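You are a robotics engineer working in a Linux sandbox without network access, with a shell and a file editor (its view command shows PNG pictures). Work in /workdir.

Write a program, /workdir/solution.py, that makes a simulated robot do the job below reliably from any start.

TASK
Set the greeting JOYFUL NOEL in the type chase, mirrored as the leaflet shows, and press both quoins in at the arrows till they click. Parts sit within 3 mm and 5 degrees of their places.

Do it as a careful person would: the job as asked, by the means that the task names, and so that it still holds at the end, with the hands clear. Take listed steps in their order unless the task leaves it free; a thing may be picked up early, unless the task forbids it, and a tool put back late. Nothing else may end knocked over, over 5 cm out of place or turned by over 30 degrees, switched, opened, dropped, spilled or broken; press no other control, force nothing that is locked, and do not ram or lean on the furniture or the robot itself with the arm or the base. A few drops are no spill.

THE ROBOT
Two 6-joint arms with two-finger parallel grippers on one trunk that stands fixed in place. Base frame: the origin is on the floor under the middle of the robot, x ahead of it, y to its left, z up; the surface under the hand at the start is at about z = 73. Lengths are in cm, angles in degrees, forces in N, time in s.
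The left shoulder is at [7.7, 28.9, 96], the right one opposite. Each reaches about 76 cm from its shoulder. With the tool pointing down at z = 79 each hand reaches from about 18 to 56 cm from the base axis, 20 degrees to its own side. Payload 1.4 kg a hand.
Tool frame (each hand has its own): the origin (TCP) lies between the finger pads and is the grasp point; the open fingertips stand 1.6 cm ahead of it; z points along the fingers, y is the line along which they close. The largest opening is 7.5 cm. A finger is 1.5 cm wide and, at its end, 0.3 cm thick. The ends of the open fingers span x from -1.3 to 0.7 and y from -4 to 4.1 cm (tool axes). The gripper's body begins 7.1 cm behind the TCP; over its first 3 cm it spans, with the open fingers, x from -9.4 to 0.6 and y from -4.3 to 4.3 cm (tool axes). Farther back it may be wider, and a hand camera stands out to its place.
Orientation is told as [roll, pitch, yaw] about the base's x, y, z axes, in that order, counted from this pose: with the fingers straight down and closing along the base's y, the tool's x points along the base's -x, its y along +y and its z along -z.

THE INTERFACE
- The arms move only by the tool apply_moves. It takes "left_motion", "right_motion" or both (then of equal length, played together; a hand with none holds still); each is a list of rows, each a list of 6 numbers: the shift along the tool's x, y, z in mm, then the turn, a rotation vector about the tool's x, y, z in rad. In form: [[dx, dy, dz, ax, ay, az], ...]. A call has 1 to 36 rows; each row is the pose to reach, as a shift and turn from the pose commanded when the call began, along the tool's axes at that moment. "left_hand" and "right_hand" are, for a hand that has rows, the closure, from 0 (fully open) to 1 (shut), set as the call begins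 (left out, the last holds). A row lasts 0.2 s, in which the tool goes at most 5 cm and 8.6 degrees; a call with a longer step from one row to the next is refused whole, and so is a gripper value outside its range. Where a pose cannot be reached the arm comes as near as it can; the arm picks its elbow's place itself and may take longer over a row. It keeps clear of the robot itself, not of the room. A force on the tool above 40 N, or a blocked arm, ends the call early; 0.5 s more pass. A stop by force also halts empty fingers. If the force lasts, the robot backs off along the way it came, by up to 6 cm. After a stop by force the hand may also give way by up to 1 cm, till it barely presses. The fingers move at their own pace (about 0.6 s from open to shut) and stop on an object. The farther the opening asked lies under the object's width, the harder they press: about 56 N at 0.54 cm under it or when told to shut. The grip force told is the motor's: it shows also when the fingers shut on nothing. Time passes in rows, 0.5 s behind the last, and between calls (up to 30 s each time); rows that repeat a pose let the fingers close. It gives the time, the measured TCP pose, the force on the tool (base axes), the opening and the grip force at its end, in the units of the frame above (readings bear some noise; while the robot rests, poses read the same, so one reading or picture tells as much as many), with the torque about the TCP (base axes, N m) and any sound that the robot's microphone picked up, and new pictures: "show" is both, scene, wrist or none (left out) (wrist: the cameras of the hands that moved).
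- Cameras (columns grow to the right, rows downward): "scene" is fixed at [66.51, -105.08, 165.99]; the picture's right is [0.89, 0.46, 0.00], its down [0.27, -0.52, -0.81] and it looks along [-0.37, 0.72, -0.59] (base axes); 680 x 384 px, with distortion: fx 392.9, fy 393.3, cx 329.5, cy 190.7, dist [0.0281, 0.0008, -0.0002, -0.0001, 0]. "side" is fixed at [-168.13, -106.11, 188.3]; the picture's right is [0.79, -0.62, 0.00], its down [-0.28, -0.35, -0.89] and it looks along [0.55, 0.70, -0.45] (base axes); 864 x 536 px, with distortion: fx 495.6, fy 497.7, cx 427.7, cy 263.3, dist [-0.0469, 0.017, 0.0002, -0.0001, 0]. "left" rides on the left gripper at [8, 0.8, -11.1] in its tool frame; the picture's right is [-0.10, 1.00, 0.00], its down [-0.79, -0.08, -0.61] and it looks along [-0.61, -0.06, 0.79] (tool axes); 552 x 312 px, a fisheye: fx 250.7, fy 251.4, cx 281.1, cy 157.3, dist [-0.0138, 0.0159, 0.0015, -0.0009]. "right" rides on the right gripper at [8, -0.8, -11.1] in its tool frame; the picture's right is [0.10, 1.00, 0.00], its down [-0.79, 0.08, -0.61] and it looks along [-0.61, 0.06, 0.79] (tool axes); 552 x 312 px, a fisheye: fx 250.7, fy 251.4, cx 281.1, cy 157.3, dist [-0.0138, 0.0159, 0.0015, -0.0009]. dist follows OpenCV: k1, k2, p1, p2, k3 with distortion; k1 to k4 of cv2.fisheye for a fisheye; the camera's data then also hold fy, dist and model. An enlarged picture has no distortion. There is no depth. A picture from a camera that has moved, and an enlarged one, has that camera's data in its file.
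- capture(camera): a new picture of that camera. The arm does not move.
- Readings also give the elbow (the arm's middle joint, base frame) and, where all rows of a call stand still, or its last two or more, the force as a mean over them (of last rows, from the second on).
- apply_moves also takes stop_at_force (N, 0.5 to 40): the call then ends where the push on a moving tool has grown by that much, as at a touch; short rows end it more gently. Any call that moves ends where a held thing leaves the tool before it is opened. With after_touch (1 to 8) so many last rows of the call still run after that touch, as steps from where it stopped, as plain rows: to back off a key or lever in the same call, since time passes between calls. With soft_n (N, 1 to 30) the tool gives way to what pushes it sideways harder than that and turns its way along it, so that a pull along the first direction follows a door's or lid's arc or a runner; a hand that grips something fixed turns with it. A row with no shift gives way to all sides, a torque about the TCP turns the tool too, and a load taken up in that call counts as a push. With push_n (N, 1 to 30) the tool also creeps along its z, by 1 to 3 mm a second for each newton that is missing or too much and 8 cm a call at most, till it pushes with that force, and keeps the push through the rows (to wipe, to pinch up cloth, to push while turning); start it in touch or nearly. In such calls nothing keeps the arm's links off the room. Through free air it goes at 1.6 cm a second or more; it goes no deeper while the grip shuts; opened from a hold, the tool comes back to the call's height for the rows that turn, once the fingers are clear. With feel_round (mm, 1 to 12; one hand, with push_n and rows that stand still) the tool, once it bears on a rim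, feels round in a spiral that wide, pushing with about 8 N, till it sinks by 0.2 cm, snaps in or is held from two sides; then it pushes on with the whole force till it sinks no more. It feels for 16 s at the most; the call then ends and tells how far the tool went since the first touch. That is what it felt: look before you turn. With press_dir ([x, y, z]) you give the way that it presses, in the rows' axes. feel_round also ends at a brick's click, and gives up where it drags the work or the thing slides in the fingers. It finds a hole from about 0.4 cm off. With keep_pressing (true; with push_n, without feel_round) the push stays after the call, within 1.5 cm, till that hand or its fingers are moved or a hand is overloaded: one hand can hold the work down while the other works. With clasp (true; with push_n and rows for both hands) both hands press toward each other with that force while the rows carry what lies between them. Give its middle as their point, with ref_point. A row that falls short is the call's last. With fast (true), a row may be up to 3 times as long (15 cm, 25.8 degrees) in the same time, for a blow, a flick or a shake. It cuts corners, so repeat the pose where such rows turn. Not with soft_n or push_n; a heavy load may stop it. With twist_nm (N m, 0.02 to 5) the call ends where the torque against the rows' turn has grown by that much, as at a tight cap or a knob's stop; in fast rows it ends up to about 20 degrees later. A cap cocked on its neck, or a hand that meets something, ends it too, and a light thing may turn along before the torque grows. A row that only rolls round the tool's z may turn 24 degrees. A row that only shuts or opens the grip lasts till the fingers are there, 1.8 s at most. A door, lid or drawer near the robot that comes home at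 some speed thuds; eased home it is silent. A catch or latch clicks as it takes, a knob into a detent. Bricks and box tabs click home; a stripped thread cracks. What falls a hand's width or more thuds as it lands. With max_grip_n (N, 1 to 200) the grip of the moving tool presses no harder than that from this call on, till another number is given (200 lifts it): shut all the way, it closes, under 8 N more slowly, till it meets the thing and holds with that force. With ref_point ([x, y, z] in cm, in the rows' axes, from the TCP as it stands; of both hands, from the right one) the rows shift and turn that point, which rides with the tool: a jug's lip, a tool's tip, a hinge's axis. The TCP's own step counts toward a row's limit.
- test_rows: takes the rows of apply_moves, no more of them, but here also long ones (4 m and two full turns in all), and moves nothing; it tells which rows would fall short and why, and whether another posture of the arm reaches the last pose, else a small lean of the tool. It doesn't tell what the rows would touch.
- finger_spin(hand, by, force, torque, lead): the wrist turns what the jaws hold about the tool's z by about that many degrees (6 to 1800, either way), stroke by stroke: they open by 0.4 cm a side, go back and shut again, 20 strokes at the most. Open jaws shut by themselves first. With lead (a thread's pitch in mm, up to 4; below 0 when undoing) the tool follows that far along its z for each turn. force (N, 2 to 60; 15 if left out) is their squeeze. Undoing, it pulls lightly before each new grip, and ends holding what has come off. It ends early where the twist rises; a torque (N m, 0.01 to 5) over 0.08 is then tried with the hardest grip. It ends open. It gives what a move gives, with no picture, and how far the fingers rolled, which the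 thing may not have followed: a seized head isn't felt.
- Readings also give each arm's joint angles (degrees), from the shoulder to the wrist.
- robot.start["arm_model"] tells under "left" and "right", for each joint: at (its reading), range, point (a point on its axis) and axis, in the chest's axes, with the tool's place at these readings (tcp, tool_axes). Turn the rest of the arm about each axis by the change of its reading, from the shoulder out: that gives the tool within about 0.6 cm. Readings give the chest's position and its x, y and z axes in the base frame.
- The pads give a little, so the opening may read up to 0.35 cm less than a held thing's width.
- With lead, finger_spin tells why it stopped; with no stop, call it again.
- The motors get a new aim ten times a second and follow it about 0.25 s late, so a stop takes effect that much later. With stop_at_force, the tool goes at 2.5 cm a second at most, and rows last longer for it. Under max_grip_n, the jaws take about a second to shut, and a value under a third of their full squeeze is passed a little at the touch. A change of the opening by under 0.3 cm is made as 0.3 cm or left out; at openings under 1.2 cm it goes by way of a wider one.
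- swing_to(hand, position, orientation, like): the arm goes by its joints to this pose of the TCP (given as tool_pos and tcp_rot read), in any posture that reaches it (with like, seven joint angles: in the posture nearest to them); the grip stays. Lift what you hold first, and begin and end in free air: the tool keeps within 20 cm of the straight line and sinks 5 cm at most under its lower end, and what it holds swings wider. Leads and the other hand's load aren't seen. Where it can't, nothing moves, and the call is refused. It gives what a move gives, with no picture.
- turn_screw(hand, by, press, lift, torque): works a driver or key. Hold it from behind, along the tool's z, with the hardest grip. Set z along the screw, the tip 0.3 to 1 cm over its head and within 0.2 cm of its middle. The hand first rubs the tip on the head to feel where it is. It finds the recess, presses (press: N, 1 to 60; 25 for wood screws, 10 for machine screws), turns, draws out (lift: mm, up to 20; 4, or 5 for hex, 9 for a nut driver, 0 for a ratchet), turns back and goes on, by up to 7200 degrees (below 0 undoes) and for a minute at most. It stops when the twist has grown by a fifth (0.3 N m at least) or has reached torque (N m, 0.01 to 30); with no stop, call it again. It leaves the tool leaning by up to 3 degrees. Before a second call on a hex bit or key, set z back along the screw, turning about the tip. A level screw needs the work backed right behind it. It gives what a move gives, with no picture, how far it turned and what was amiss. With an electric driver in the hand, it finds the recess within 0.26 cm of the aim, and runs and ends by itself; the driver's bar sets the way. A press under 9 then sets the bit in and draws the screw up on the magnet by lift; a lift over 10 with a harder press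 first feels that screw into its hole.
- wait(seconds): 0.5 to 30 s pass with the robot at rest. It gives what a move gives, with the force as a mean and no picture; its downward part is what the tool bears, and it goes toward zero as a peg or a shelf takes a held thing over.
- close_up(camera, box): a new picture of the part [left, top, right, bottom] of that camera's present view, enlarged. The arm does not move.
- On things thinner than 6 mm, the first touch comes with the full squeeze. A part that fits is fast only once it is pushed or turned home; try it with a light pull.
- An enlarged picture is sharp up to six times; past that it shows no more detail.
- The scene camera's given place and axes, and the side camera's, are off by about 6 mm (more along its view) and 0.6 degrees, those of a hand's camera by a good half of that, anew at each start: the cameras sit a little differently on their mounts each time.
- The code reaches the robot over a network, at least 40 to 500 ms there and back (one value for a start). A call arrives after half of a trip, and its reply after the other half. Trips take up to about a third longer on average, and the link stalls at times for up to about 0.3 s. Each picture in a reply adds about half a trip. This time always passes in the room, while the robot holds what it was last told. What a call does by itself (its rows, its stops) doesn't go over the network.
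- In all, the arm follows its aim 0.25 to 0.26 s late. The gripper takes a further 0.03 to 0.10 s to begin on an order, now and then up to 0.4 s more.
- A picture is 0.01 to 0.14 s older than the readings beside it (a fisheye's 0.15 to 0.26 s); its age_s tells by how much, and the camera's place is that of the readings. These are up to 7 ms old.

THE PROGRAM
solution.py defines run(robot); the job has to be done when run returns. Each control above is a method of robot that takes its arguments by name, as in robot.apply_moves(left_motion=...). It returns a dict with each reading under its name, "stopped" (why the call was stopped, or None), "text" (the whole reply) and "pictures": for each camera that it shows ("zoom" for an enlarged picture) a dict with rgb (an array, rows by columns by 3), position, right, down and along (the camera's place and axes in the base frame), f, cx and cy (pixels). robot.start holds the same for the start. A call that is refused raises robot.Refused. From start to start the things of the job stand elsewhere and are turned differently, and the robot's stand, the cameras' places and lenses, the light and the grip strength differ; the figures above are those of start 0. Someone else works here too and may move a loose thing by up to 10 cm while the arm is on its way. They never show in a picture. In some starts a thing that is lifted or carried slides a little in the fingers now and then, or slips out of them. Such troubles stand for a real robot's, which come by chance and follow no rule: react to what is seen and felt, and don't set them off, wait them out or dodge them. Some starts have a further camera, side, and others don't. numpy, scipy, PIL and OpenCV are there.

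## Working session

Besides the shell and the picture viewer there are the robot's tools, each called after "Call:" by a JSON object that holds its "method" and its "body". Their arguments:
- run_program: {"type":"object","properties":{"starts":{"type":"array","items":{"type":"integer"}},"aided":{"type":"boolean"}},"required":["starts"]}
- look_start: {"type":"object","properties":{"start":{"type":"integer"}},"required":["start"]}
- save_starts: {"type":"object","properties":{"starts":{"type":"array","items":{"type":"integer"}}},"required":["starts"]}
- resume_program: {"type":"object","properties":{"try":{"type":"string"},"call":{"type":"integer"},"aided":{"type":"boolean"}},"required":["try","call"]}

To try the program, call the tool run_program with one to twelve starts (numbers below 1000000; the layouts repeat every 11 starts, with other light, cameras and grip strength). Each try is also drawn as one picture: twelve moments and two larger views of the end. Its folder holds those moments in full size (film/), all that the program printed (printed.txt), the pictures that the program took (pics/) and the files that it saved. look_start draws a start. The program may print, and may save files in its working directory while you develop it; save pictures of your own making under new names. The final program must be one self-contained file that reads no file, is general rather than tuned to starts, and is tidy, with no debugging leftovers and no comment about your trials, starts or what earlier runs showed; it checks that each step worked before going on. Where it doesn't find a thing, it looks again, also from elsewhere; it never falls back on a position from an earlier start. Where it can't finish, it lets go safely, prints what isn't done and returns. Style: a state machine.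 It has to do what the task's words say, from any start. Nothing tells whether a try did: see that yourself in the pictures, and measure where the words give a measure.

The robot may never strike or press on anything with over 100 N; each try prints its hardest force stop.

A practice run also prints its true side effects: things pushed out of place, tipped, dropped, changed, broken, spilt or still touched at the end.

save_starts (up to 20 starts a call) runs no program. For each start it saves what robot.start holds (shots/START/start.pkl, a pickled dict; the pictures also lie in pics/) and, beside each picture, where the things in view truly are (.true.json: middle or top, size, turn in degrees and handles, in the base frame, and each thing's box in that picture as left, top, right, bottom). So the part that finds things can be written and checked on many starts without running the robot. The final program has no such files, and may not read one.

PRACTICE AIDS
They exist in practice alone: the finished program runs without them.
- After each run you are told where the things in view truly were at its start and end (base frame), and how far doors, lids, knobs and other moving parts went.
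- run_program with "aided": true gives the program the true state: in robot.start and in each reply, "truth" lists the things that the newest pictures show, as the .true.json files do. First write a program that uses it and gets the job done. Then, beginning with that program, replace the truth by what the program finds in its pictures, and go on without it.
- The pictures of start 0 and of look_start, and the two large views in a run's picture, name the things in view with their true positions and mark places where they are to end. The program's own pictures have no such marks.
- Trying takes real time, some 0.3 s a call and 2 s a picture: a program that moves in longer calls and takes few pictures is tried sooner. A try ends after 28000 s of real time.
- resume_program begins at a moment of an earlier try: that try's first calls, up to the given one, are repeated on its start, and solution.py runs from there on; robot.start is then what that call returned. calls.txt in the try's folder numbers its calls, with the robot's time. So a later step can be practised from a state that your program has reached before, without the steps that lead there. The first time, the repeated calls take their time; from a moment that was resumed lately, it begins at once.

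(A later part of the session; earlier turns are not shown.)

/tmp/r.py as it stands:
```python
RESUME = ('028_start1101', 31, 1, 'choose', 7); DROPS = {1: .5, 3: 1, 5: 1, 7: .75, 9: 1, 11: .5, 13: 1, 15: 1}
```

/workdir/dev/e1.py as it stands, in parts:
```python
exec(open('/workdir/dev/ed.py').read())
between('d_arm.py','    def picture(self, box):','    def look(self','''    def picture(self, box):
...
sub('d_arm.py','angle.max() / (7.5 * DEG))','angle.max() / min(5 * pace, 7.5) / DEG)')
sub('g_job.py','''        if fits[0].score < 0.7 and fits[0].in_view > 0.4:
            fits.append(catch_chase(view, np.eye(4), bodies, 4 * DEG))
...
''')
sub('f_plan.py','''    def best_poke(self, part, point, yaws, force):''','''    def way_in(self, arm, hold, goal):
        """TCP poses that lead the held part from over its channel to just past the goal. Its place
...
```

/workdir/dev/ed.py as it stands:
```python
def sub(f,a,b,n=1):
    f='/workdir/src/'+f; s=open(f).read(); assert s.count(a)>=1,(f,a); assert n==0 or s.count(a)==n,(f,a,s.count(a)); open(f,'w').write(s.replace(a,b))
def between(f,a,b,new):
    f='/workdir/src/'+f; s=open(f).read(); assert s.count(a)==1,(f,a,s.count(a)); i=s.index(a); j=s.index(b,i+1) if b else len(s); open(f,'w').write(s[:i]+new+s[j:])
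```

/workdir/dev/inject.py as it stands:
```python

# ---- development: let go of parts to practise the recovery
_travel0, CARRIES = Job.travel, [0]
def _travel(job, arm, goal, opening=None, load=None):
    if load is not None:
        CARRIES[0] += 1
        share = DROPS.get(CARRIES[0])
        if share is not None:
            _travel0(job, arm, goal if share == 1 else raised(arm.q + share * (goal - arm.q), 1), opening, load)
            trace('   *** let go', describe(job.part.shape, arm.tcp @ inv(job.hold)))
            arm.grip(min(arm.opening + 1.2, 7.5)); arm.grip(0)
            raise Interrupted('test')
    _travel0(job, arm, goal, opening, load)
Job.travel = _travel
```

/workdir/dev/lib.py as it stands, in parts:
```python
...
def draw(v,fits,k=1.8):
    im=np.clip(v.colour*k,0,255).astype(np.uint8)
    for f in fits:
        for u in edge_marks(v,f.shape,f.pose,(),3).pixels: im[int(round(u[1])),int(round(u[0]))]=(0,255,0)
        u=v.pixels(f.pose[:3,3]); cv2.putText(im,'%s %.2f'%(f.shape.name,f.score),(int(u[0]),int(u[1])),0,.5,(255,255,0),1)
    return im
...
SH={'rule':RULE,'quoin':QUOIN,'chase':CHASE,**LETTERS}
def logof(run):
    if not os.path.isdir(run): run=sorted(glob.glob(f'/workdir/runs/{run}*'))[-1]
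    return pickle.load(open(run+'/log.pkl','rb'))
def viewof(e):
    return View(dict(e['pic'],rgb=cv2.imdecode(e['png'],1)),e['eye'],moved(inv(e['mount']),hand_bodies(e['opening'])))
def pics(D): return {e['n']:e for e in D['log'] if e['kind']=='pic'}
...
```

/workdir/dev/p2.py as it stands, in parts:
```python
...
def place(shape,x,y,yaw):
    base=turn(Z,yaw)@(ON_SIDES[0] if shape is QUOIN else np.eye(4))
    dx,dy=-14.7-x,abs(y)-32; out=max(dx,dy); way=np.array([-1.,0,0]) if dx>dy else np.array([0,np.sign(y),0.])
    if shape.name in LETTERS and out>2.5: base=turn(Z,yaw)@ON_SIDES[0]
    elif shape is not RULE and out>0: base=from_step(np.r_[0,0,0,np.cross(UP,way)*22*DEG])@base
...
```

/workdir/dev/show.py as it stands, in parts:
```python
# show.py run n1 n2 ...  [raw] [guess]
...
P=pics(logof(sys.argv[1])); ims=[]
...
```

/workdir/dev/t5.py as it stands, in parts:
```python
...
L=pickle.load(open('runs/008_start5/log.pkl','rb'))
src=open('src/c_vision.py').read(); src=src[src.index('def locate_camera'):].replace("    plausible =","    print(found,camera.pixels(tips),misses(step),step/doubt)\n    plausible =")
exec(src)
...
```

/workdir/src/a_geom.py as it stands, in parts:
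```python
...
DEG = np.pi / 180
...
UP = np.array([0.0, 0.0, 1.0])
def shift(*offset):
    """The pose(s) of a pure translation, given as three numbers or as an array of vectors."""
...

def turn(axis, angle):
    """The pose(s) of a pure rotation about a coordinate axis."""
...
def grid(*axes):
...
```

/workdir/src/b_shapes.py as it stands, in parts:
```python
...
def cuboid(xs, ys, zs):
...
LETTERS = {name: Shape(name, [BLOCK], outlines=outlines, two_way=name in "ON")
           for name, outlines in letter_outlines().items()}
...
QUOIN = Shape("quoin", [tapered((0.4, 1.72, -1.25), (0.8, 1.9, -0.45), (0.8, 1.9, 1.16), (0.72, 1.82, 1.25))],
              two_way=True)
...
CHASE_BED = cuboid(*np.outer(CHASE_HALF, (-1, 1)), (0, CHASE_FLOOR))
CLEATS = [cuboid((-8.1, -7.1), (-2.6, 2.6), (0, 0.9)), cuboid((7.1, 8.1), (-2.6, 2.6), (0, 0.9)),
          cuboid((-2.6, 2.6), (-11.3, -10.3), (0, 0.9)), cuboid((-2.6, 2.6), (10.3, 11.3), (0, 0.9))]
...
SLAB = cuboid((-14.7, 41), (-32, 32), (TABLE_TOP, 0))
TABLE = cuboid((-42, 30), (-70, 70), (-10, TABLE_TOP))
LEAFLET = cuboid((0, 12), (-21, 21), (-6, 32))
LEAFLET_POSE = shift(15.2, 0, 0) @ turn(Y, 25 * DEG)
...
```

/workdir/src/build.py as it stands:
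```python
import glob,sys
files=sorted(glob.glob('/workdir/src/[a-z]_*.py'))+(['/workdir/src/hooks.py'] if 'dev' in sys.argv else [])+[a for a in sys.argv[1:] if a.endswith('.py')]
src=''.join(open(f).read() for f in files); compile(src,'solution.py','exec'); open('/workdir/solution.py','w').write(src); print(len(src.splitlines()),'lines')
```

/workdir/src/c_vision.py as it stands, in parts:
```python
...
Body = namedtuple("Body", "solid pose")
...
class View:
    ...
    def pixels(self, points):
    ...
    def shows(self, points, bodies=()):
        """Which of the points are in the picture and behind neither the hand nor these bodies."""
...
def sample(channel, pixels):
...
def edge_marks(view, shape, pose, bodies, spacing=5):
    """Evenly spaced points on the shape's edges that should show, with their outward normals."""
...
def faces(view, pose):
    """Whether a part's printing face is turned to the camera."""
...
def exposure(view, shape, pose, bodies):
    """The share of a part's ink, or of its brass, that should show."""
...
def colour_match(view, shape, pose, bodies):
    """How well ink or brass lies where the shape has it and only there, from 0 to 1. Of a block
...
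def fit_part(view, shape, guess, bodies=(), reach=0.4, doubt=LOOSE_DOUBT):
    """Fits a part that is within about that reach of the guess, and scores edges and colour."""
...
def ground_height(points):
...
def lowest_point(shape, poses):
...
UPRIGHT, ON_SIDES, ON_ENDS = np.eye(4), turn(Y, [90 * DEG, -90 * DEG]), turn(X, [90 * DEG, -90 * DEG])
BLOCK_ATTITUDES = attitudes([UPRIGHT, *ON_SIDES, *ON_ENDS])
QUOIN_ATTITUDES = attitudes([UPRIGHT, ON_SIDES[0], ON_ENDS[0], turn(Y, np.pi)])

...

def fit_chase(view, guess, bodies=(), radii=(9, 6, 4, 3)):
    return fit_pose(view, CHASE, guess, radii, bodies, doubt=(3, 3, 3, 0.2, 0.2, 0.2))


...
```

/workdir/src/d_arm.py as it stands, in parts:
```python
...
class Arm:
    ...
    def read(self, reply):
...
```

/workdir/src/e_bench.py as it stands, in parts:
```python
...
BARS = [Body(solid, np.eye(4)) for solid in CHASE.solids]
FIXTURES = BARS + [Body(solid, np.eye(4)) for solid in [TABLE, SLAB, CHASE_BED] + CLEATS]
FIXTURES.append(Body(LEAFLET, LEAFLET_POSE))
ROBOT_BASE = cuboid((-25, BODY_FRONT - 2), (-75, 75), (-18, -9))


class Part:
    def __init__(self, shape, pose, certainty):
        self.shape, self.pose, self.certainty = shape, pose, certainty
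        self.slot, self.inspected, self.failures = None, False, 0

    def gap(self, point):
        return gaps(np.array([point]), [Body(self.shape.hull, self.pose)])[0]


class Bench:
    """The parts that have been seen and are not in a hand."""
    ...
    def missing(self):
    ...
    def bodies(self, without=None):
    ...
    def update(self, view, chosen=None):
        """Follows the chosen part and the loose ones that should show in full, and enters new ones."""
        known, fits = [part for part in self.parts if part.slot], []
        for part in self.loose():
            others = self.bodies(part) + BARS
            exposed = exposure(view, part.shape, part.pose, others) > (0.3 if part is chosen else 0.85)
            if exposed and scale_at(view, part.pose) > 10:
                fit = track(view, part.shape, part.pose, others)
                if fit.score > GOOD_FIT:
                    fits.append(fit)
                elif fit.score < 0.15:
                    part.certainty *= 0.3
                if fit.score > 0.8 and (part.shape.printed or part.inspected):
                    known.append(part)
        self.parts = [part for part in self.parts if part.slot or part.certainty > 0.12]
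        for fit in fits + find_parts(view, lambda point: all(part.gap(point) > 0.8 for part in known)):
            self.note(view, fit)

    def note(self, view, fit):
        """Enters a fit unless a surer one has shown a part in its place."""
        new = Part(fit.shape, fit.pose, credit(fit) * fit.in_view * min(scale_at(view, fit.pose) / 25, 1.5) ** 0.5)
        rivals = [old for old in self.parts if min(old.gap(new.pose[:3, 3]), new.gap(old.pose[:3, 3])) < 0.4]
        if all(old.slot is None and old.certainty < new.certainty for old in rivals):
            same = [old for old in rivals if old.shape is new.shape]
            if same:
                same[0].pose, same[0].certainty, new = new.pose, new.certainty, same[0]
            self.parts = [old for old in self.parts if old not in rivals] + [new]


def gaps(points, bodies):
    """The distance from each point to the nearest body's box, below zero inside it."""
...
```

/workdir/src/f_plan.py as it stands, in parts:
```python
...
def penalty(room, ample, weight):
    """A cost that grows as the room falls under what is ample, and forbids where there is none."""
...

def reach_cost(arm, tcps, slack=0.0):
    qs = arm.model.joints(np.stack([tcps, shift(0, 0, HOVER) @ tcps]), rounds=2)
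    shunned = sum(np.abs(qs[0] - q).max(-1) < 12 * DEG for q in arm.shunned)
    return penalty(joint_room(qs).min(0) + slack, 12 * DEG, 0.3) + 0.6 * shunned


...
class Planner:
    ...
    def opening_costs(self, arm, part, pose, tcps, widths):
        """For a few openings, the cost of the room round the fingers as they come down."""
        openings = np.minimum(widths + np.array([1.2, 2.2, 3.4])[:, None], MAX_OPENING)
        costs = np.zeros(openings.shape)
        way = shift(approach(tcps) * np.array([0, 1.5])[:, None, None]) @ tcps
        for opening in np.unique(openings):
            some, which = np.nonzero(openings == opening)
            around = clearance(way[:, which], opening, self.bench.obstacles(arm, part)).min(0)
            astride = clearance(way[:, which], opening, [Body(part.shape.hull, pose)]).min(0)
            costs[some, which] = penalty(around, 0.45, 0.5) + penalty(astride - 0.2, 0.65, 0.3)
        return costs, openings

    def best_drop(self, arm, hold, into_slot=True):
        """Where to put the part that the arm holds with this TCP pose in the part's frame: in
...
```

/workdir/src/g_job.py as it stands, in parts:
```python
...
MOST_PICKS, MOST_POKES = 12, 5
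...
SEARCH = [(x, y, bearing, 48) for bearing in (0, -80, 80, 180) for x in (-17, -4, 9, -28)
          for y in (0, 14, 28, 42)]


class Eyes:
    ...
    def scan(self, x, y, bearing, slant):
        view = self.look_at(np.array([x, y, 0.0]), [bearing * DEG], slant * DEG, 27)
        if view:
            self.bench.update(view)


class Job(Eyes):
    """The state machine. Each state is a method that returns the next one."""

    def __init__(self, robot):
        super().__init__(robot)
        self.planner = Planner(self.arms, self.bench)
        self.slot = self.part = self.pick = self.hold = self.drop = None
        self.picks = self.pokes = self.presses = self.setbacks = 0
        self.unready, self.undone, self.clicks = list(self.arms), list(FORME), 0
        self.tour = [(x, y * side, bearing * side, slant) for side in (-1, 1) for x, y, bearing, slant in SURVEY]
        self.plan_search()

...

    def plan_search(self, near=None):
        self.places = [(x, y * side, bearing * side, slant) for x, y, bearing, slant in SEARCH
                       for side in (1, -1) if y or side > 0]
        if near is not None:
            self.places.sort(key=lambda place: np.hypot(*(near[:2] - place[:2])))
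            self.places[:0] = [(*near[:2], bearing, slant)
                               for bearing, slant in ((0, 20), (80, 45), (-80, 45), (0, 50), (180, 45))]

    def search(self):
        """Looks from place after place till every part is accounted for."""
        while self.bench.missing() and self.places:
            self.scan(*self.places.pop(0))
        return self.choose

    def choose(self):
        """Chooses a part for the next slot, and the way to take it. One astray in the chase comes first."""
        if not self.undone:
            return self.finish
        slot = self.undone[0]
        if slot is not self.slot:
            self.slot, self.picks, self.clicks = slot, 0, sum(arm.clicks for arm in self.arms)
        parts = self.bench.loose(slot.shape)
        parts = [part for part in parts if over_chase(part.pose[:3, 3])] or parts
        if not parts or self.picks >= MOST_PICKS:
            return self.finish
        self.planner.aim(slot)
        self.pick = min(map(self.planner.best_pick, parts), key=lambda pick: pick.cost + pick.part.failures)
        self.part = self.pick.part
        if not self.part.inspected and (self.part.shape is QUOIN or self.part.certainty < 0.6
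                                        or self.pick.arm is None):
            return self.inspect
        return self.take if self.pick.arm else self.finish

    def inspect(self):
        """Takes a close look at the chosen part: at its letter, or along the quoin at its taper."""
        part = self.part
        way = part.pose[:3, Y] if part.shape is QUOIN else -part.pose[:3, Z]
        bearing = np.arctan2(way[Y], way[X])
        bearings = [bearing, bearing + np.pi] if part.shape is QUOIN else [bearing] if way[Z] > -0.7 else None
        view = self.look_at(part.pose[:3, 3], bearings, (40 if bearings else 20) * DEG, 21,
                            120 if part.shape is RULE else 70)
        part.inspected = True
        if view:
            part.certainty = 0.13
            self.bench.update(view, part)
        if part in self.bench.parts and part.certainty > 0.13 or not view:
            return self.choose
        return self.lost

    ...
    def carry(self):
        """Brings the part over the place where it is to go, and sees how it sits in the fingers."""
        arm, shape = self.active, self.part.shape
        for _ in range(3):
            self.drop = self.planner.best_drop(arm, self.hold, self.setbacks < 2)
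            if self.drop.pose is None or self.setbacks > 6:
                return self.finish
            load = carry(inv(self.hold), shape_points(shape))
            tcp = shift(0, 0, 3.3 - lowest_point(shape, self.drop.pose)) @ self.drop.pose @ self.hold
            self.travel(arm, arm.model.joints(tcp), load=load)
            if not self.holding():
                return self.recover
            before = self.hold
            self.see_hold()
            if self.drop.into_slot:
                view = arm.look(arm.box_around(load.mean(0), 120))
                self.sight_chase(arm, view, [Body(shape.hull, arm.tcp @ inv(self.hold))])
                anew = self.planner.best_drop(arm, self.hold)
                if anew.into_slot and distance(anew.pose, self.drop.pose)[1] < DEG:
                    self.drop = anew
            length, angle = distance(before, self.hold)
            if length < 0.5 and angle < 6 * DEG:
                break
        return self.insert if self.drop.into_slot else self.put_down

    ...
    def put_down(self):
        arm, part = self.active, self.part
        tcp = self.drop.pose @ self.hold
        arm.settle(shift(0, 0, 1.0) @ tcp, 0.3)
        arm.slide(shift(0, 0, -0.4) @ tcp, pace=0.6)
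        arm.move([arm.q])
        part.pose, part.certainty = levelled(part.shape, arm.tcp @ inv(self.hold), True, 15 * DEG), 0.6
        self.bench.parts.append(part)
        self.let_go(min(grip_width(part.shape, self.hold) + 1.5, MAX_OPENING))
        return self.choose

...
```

```bash
cd /workdir; cut -c1-170 runs/029_start1101/trace.txt | grep -v "learn\|settle\|grip\|way "; n=$(tail -1 runs/029_start1101/trace.txt | awk '{print $5}'); python dev/show.py 029_start1101 $((n-2)) $((n-1)) $n
```

```text
BEGIN t199 #0 
CHOOSE t201 #0 N(-12.71,-0.55,1.16|63 t2)0.71 O(-9.61,-8.48,1.02|1 t1)0.76 star(-16.26,-26.49,0.51|-1 t24)0.70 O(7.56,-33.54,0.71|-151 t14)0.58 F(-0.04,-20.61,1.14|-29 t2
TAKE t201 #0 U(-8.61,-19.98,1.15|65 t2) right 2.5 (-8.8,-19.9,0.8 y-25 p1 r-1) open 4.8
   track #1 U s0.96 v1.00 [-0.5   0.18  1.57 -0.15  0.16  0.24]
CARRY t224 #1 
   *** let go U(-16.99,-10.32,6.02|123 t0)
   interrupted: test
RECOVER t229 #1 
DROPPED t230 #1 
LOST t230 #1 U(-17.01,-10.34,8.98|123 t0) 1.05
SEARCH t230 #1 ['U']
INSPECT t238 #3 U(-16.42,-11.40,1.09|127 t80) 0.56
TAKE t246 #4 U(-16.53,-11.19,1.12|127 t80) right 2.6 (-16.3,-11.5,1.3 y-53 p-25 r13) open 6.0
   track #5 U s0.75 v1.00 [ 0.26 -1.29  2.11 -1.44  6.12 -0.8 ]
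CARRY t261 #5 
   held #6 U s8.2 [ 1.9   0.25  2.14 -0.26  0.31  0.91]
INSERT t270 #7 U(3.66,3.92,1.80|-90 t0) (3.7,3.5,2.4 y90 p55 r-1) cost 0.6
   slide [ 1.18 -0.29  2.44  0.16 -0.45  0.02] part z 1.55
NUDGE t279 #7 
CHECK t298 #7 
   track #8 U s0.99 v0.78 [ 0.08  0.12  0.04 -0.15 -0.35 -0.06]
   CHECK U [ 0.    0.11  0.1  -0.15 -0.35] lean 0.4
ACCEPT t300 #8 
TAKE t300 #8 F(-0.08,-20.77,1.06|-29 t0) right 1.7 (-0.4,-21.4,0.9 y61 p35 r-0) open 4.8
   track #9 F s0.71 v1.00 [ 0.55  3.43  0.82 -0.11  0.43  0.32]
CARRY t322 #9 
   *** let go F(3.44,1.16,4.11|-90 t0)
   interrupted: test
RECOVER t328 #9 
DROPPED t330 #9 
CHECK t330 #9 
   track #10 F s0.60 v1.00 [ 1.5   1.9   2.76 -0.15 17.85  0.63]
   track #10 F s0.07 v0.86 [ 1.24  6.45  3.18 -9.8   7.57  2.97]
   CHECK F [ 0.   -9.33  3.95 -0.15 17.85] lean 17.8
PRESS t332 #10 
CHECK t345 #10 
   track #11 F s0.91 v0.90 [-0.33  0.87 -0.23  0.09  0.82 -0.34]
   CHECK F [ 0.   -8.46  3.45  0.   18.66] lean 18.7
REJECT t347 #11 
INSPECT t347 #11 F(3.66,1.34,1.89|-90 t19) 0.88
FINISH t354 #12 
END real 133 s, 12 pictures, 54 moves
```

View /workdir/dev/m.png

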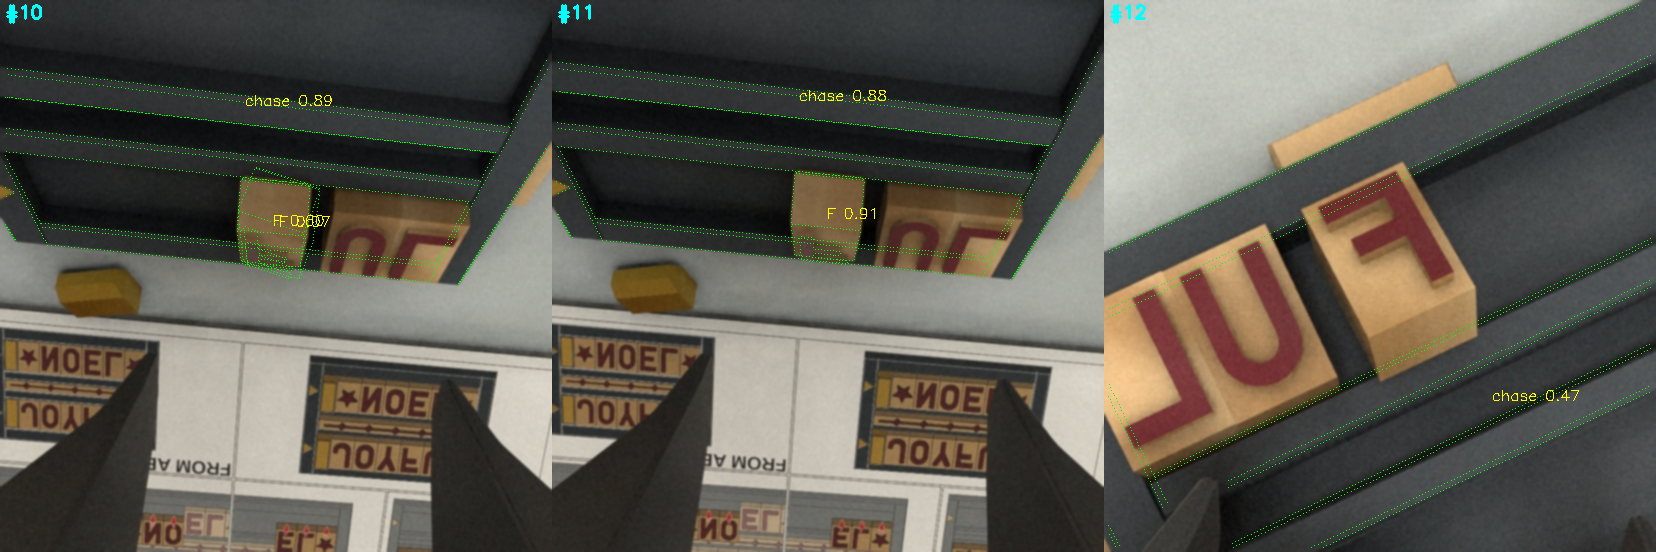

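```bash
cd /workdir; cat > /tmp/e7.py <<'EOF'
exec(open('/workdir/dev/ed.py').read())
sub('f_plan.py', '''def reach_cost(arm, tcps''', '''def tight_penalty(room, ample, weight):
    """The same, where a little too little room is allowed as a last resort."""
    return penalty(np.maximum(room, 0), ample, weight) + 2 * (room < 0) + penalty(room + 0.2, 0.2, 3)


def reach_cost(arm, tcps''')
sub('f_plan.py', "np.array([1.2, 2.2, 3.4])", "np.array([0.6, 1.2, 2.2, 3.4])")
sub('f_plan.py', "penalty(around, 0.45, 0.5) + penalty(astride - 0.2, 0.65, 0.3)", "tight_penalty(around, 0.45, 0.5) + tight_penalty(astride - 0.2, 0.65, 0.3)")
EOF
python /tmp/e7.py; python src/build.py dev /tmp/r.py dev/shim.py dev/inject.py
```

```text
2109 lines
```

Call:
{"method": "resume_program", "body": {"try": "028_start1101", "call": 111}}

```text
start 1101: the program ran to its end; ended at 1024 s after 392 calls; force stops 0; side effects: none; picture: runs/030_start1101/film.png
truly, at the start (base frame, cm): letter j type block middle [39.0, 3.8, 74.9], turned -52.0 degrees; letter o type block middle [45.1, -10.5, 75.1], turned -178.0 degrees; letter y type block middle [46.9, 21.1, 75.1], turned -87.0 degrees; letter f type block middle [54.6, -22.7, 75.1], turned -29.0 degrees; letter u type block middle [46.1, -21.9, 75.1], turned 65.0 degrees; letter l type block middle [42.0, 12.5, 75.1], turned -62.0 degrees; star type block middle [38.4, -28.4, 74.6], turned 0.0 degrees; letter n type block middle [42.1, -2.4, 75.1], turned -118.0 degrees; letter o type block middle [62.1, -35.7, 74.7], turned 28.0 degrees; letter e type block middle [43.6, 31.2, 74.7], turned 163.0 degrees; letter l type block middle [63.2, -22.0, 75.1], turned -108.0 degrees; star type block middle [69.8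, 24.2, 75.1], turned -110.0 degrees; ornament rule middle [57.8, 27.2, 75.1], turned -64.0 degrees; brass quoin middle [66.6, -9.9, 74.7], turned -162.0 degrees; brass quoin middle [66.4, -27.9, 74.7], turned 109.0 degrees
truly, at the end (base frame, cm): letter j type block middle [39.0, 3.8, 74.9], turned -52.0 degrees; letter o type block middle [45.1, -10.5, 75.1], turned -179.0 degrees; letter y type block middle [46.9, 21.1, 75.1], turned -87.0 degrees; letter f type block middle [54.6, -22.7, 75.1], turned -29.0 degrees; letter u type block middle [37.8, -15.4, 74.2], turned -22.0 degrees; letter l type block middle [58.4, 5.4, 75.6], turned -90.0 degrees; star type block middle [38.4, -28.4, 74.6], turned 0.0 degrees; letter n type block middle [42.1, -2.4, 75.1], turned -118.0 degrees; letter o type block middle [62.1, -35.7, 74.7], turned 28.0 degrees; letter e type block middle [43.6, 31.2, 74.7], turned 163.0 degrees; letter l type block middle [63.2, -22.0, 75.1], turned -108.0 degrees; star type block middle [69.8, 24.2, 75.1], turned -110.0 degrees; ornament rule middle [57.8, 27.2, 75.1], turned -64.0 degrees; brass quoin middle [66.6, -9.9, 74.7], turned -162.0 degrees; brass quoin middle [66.4, -27.9, 74.7], turned 108.0 degrees
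Not done: U (far row), F (far row), Y (far row), O (far row), J (far row), quoin (far row), rule (middle row)
```

```bash
cd /workdir; cut -c1-170 runs/030_start1101/trace.txt | grep -v "learn\|settle\|grip\|way " | tail -8; python dev/show.py 030_start1101 2 3 4 5 6 7 raw
```

```text
   INTERRUPTED True open 7.5 (-33.2,37.6,11.9 y4 p0 r8) [ 10. -11. 140.  49.  -8.   8.] left hand out of reach, approached as far as the arm can: row 11 (row 11: the arm 
   interrupted: True
RECOVER t969 #105 
GET_READY t970 #105 
SURVEY t970 #105 
SEARCH t970 #105 ['U']
FINISH t1018 #114 
END real 542 s, 114 pictures, 155 moves
```

View /workdir/dev/m.png

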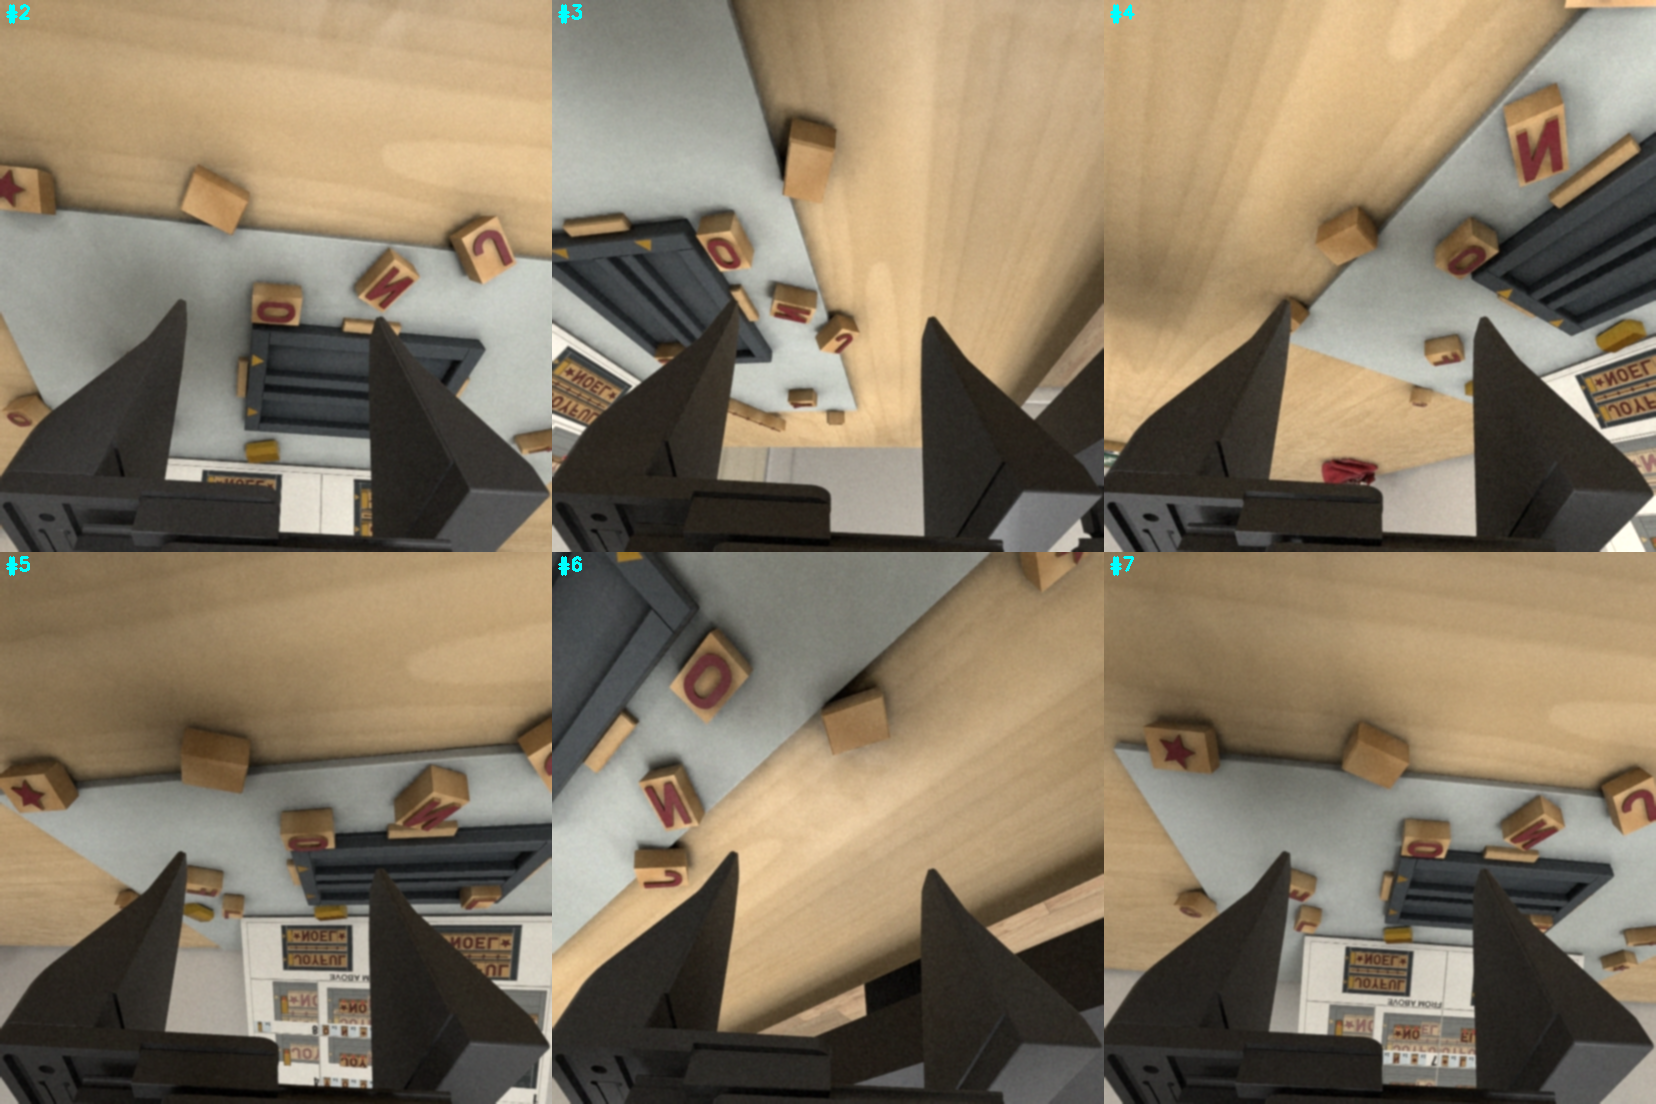

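```bash
cd /workdir; cat > /tmp/e8.py <<'EOF'
exec(open('/workdir/dev/ed.py').read())
sub('c_vision.py', '''def fit_chase(view, guess''', '''def find_blank(view, shape, middle, bodies):
    """The best fit near the middle, by edges alone, of a part whose printing face is hidden."""
    light = np.log(view.colour + 10)
    down, right = np.gradient(light, axis=(0, 1))
    tensor = cv2.GaussianBlur(np.stack([right ** 2, 2 * right * down, down ** 2], -1).mean(2), (0, 0), 2.0)
    places = grid(*[np.arange(-9, 9.1, 0.5)] * 2, (0,)) + middle
    places[:, Z] = ground_height(places)
    places = places[(gaps(places + UP, bodies) > 1) & view.shows(places + UP)]
    yaws = turn(Z, np.arange(0, 2 * np.pi, 0.33 / shape.half[Y]))
    ranked = []
    for pose in np.concatenate([yaws @ rest for rest in (FACE_DOWN, ON_SIDES[0], ON_ENDS[0])]):
        pose = shift(0, 0, -lowest_point(shape.hull, pose)) @ pose
        marks = edge_marks(view, shape, shift(middle) @ pose, (), 7)
        if len(places) and len(marks.points) > 8 and not faces(view, shift(middle) @ pose):
            u, v = marks.normals.T
            around = sample(tensor, view.pixels(carry(pose, marks.points) + places[:, None]))
            across, along = ((around * np.c_[a * a, a * b, b * b]).sum(-1) for a, b in ((u, v), (-v, u)))
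            scores = ((across - along) / (across + along + 0.01 ** 2)).mean(1)
            ranked.append((scores.max(), shift(places[scores.argmax()]) @ pose))
    ranked.sort(key=lambda entry: -entry[0])
    fits = [fit_part(view, shape, pose, bodies) for _, pose in ranked[:16]]
    return max((fit for fit in fits if fit.in_view > 0.8), key=credit, default=None)


def fit_chase(view, guess''')
sub('c_vision.py', "BLOCK_ATTITUDES = attitudes", "FACE_DOWN = turn(Y, np.pi)\nBLOCK_ATTITUDES = attitudes")
sub('c_vision.py', "ON_ENDS[0], turn(Y, np.pi)])", "ON_ENDS[0], FACE_DOWN])")
EOF
python /tmp/e8.py; cat > dev/b1.py <<'EOF'
exec(open('/workdir/dev/lib.py').read())
P=pics(logof('030_start1101')); ims=[]
for n in (2,3,4,5,6,7,8,9,10,11,12,13):
    e=P[n]; v=viewof(e); B=[Body(SH[s].hull,T) for s,T,c,_ in e['parts']]+FIXTURES[:6]+FIXTURES[8:]
    t=time.time(); f=find_blank(v,LETTERS['U'],np.array([-17,-10.3,0]),B); t=time.time()-t
    g=find_blank(v,LETTERS['U'],np.array([-17,-10.3,0]),B+[Body(cuboid((-18.5,-15.5),(-15,-12),(-1,1.5)),np.eye(4))])
    print(n,'%.1fs'%t,f and ('%.2f'%f.score,f.pose[:3,3],f.pose[2,:3],'%.2f'%colour_match(v,f.shape,f.pose,B)),'without:',g and '%.2f'%g.score)
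    ims.append(draw(v,[f] if f else [],1))
EOF
python dev/b1.py
```

```text
2 0.8s ('0.75', array([-16.98, -13.62,   0.42]), array([-0.02, -0.03, -1.  ]), '1.00') without: 0.24
3 0.6s ('0.80', array([-17.01, -13.36,   0.53]), array([-0.,  0., -1.]), '1.00') without: 0.32
4 0.7s ('0.66', array([-16.95, -13.72,   0.37]), array([-0.03, -0.02, -1.  ]), '1.00') without: 0.24
5 0.8s ('0.67', array([-16.8 , -13.49,   0.37]), array([-0.12, -0.01, -0.99]), '1.00') without: 0.39
6 0.8s ('0.73', array([-17.  , -13.48,   0.46]), array([ 0.01, -0.01, -1.  ]), '1.00') without: 0.30
7 0.7s ('0.74', array([-16.85, -13.49,   0.37]), array([ 0.03, -0.02, -1.  ]), '1.00') without: 0.26
8 0.7s ('0.85', array([-16.93, -13.31,   0.48]), array([-0.01,  0.  , -1.  ]), '1.00') without: 0.27
9 0.9s ('0.67', array([-17.01, -13.76,   0.3 ]), array([ 0.02,  0.04, -1.  ]), '0.89') without: 0.20
10 0.9s ('0.66', array([-16.98, -13.29,   0.7 ]), array([ 0.  , -0.01, -1.  ]), '1.00') without: 0.23
11 0.7s ('0.71', array([-16.86, -13.49,   0.36]), array([ 0.02,  0.  , -1.  ]), '1.00') without: 0.45
12 0.6s ('0.67', array([-16.82, -13.79,   0.4 ]), array([-0.05,  0.02, -1.  ]), '0.96') without: 0.38
13 0.6s ('0.38', array([-14.  ,  -3.38,   1.55]), array([-1.  ,  0.03,  0.06]), '0.69') without: 0.38
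```

```bash
cd /workdir; cat > /tmp/e9.py <<'EOF'
exec(open('/workdir/dev/ed.py').read())
between('e_bench.py', "class Part:", "    def gap(self", '''class Part:
    def __init__(self, shape, pose, certainty, legible=True):
        self.shape, self.pose, self.certainty, self.legible = shape, pose, certainty, legible
        self.slot, self.inspected, self.failures = None, False, 0

    @property
    def doubtful(self):
        return self.shape is QUOIN or self.certainty < 0.6 or not self.legible

''')
sub('e_bench.py', '''            exposed = exposure(view, part.shape, part.pose, others) > (0.3 if part is chosen else 0.85)
''', '''            exposed = part is chosen or exposure(view, part.shape, part.pose, others) > 0.85
''')
sub('e_bench.py', '''    def note(self, view, fit):''', '''    def seek_blank(self, view, shape, middle):
        """Enters a part of that shape where one lies near the middle with its face hidden."""
        fit = find_blank(view, shape, middle, CHASE_BODIES + self.bodies())
        if fit and fit.score > 0.55:
            self.parts.append(Part(shape, fit.pose, 0.3, legible=False))

    def note(self, view, fit):''')
sub('e_bench.py', '''FIXTURES = BARS + [Body(solid, np.eye(4)) for solid in [TABLE, SLAB, CHASE_BED] + CLEATS]
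FIXTURES.append(Body(LEAFLET, LEAFLET_POSE))
''', '''FURNITURE = BARS + [Body(solid, np.eye(4)) for solid in CLEATS] + [Body(LEAFLET, LEAFLET_POSE)]
FIXTURES = FURNITURE + [Body(solid, np.eye(4)) for solid in (TABLE, SLAB, CHASE_BED)]
''')
sub('e_bench.py', "CHASE_BODIES + self.bodies()", "FURNITURE + self.bodies()")
sub('g_job.py', '''        if view:
            self.bench.update(view)


class Job''', '''        if view:
            self.bench.update(view)
        return view


class Job''')
between('g_job.py', "    def plan_search(self", "    def choose(self):", '''    def plan_search(self, near=None):
        self.sought = self.slot
        self.places = [(x, y * side, bearing * side, slant) for x, y, bearing, slant in SEARCH
                       for side in (1, -1) if y or side > 0]
        if near is not None:
            self.places.sort(key=lambda place: np.hypot(*(near[:2] - place[:2])))
            self.places[:0] = [(*near[:2], bearing, slant) for bearing, slant in ALL_ROUND]

    def search(self):
        """Looks from place after place till every part is accounted for. The part that is wanted
        now may lie on its face, if the first looks don't show it."""
        looks = 0
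        while self.bench.missing() and self.places:
            x, y, bearing, slant = self.places.pop(0)
            view, looks = self.scan(x, y, bearing, slant), looks + 1
            wanted = self.slot and self.slot.shape
            if view and looks > 4 and wanted in self.bench.missing() and wanted.printed:
                self.bench.seek_blank(view, wanted, np.array([x, y, 0.0]))
        return self.choose

''')
sub('g_job.py', '''          for y in (0, 14, 28, 42)]
''', '''          for y in (0, 14, 28, 42)]
ALL_ROUND = [(0, 20), (80, 45), (-80, 45), (180, 45), (0, 45), (40, 30), (-40, 30)]
''')
sub('g_job.py', '''        if not parts or self.picks >= MOST_PICKS:
''', '''        if not parts and self.sought is not slot:
            self.plan_search()
            return self.search
        if not parts or self.picks >= MOST_PICKS:
''')
sub('g_job.py', '''        if not self.part.inspected and (self.part.shape is QUOIN or self.part.certainty < 0.6
                                        or self.pick.arm is None):
''', '''        if not self.part.inspected and (self.part.doubtful or self.pick.arm is None):
''')
sub('g_job.py', '''            self.bench.update(view, part)
''', '''            self.bench.update(view, part)
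            part.legible |= faces(view, part.pose)
''')
sub('g_job.py', "self.planner.best_drop(arm, self.hold, self.setbacks < 2)", "self.planner.best_drop(arm, self.hold, self.part.legible and self.setbacks < 2)")
sub('g_job.py', '''True, 15 * DEG), 0.6
''', '''True, 15 * DEG), 0.6
        part.inspected &= part.legible
''')
sub('g_job.py', "self.slot = self.part = self.pick = self.hold = self.drop = None", "self.slot = self.part = self.pick = self.hold = self.drop = self.sought = None")
sub('g_job.py', '''        self.tour = [''', '''        self.places = []
        self.tour = [''')
EOF
python /tmp/e9.py; python src/build.py dev /tmp/r.py dev/shim.py dev/inject.py; grep -n "INTERRUPTED" runs/030_start1101/trace.txt | cut -c1-330
```

```text
2157 lines
15:   INTERRUPTED True open 7.47 (-34.7,-28.5,13.8 y3 p-5 r2) [ -2. -10. 136.  59.  -2.  -8.] right hand out of reach, approached as far as the arm can: row 12 (row 12: the arm would meet the robot's body; short by 0.6 cm and 7.0 degrees) | right joints allow a turn about the tool's z of: [0.0, -100.0]
21:   INTERRUPTED True open 7.47 (-32.4,-36.4,11.9 y-22 p7 r-13) [-15. -11. 140.  45.  14.   3.] right hand out of reach, approached as far as the arm can: row 14 (row 14: the arm would meet the robot's body; short by 0.7 cm and 8.0 degrees) | right joints allow a turn about the tool's z of: [120.0, -130.0]
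27:   INTERRUPTED True open 7.5 (-34.1,30.4,12.9 y-12 p-2 r-6) [ -3. -12. 138.  56.   6.  12.] left hand out of reach, approached as far as the arm can: row 10 (row 10: the arm would meet the robot's body; short by 0.3 cm and 4.0 degrees) | left joints allow a turn about the tool's z of: [100.0, 0.0]
33:   INTERRUPTED True open 7.5 (-33.2,37.6,11.9 y4 p0 r8) [ 10. -11. 140.  49.  -8.   8.] left hand out of reach, approached as far as the arm can: row 11 (row 11: the arm would meet the robot's body; short by 0.6 cm and 7.0 degrees) | left joints allow a turn about the tool's z of: [110.0, 0.0]
```

Call:
{"method": "resume_program", "body": {"try": "028_start1101", "call": 111}}

```text
start 1101: the program ran to its end; ended at 344 s after 74 calls; force stops 0; side effects: none; picture: runs/031_start1101/film.png
truly, at the start (base frame, cm): letter j type block middle [39.0, 3.8, 74.9], turned -52.0 degrees; letter o type block middle [45.1, -10.5, 75.1], turned -178.0 degrees; letter y type block middle [46.9, 21.1, 75.1], turned -87.0 degrees; letter f type block middle [54.6, -22.7, 75.1], turned -29.0 degrees; letter u type block middle [46.1, -21.9, 75.1], turned 65.0 degrees; letter l type block middle [42.0, 12.5, 75.1], turned -62.0 degrees; star type block middle [38.4, -28.4, 74.6], turned 0.0 degrees; letter n type block middle [42.1, -2.4, 75.1], turned -118.0 degrees; letter o type block middle [62.1, -35.7, 74.7], turned 28.0 degrees; letter e type block middle [43.6, 31.2, 74.7], turned 163.0 degrees; letter l type block middle [63.2, -22.0, 75.1], turned -108.0 degrees; star type block middle [69.8, 24.2, 75.1], turned -110.0 degrees; ornament rule middle [57.8, 27.2, 75.1], turned -64.0 degrees; brass quoin middle [66.6, -9.9, 74.7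], turned -162.0 degrees; brass quoin middle [66.4, -27.9, 74.7], turned 109.0 degrees
truly, at the end (base frame, cm): letter j type block middle [38.9, 3.8, 74.9], turned -52.0 degrees; letter o type block middle [45.1, -10.5, 75.1], turned -179.0 degrees; letter y type block middle [46.9, 21.1, 75.1], turned -87.0 degrees; letter f type block middle [58.2, -0.9, 76.1], turned -85.0 degrees; letter u type block middle [58.4, 2.8, 75.6], turned -90.0 degrees; letter l type block middle [58.4, 5.4, 75.6], turned -90.0 degrees; star type block middle [38.4, -28.4, 74.6], turned 0.0 degrees; letter n type block middle [42.1, -2.4, 75.1], turned -118.0 degrees; letter o type block middle [62.1, -35.7, 74.7], turned 28.0 degrees; letter e type block middle [43.6, 31.2, 74.7], turned 163.0 degrees; letter l type block middle [63.2, -22.0, 75.1], turned -108.0 degrees; star type block middle [69.8, 24.2, 75.1], turned -110.0 degrees; ornament rule middle [57.8, 27.2, 75.1], turned -64.0 degrees; brass quoin middle [66.6, -9.9, 74.7], turned -162.0 degrees; brass quoin middle [66.4, -27.9, 74.7], turned 108.0 degrees
Not done: F (far row), Y (far row), O (far row), J (far row), quoin (far row), rule (middle row)
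```

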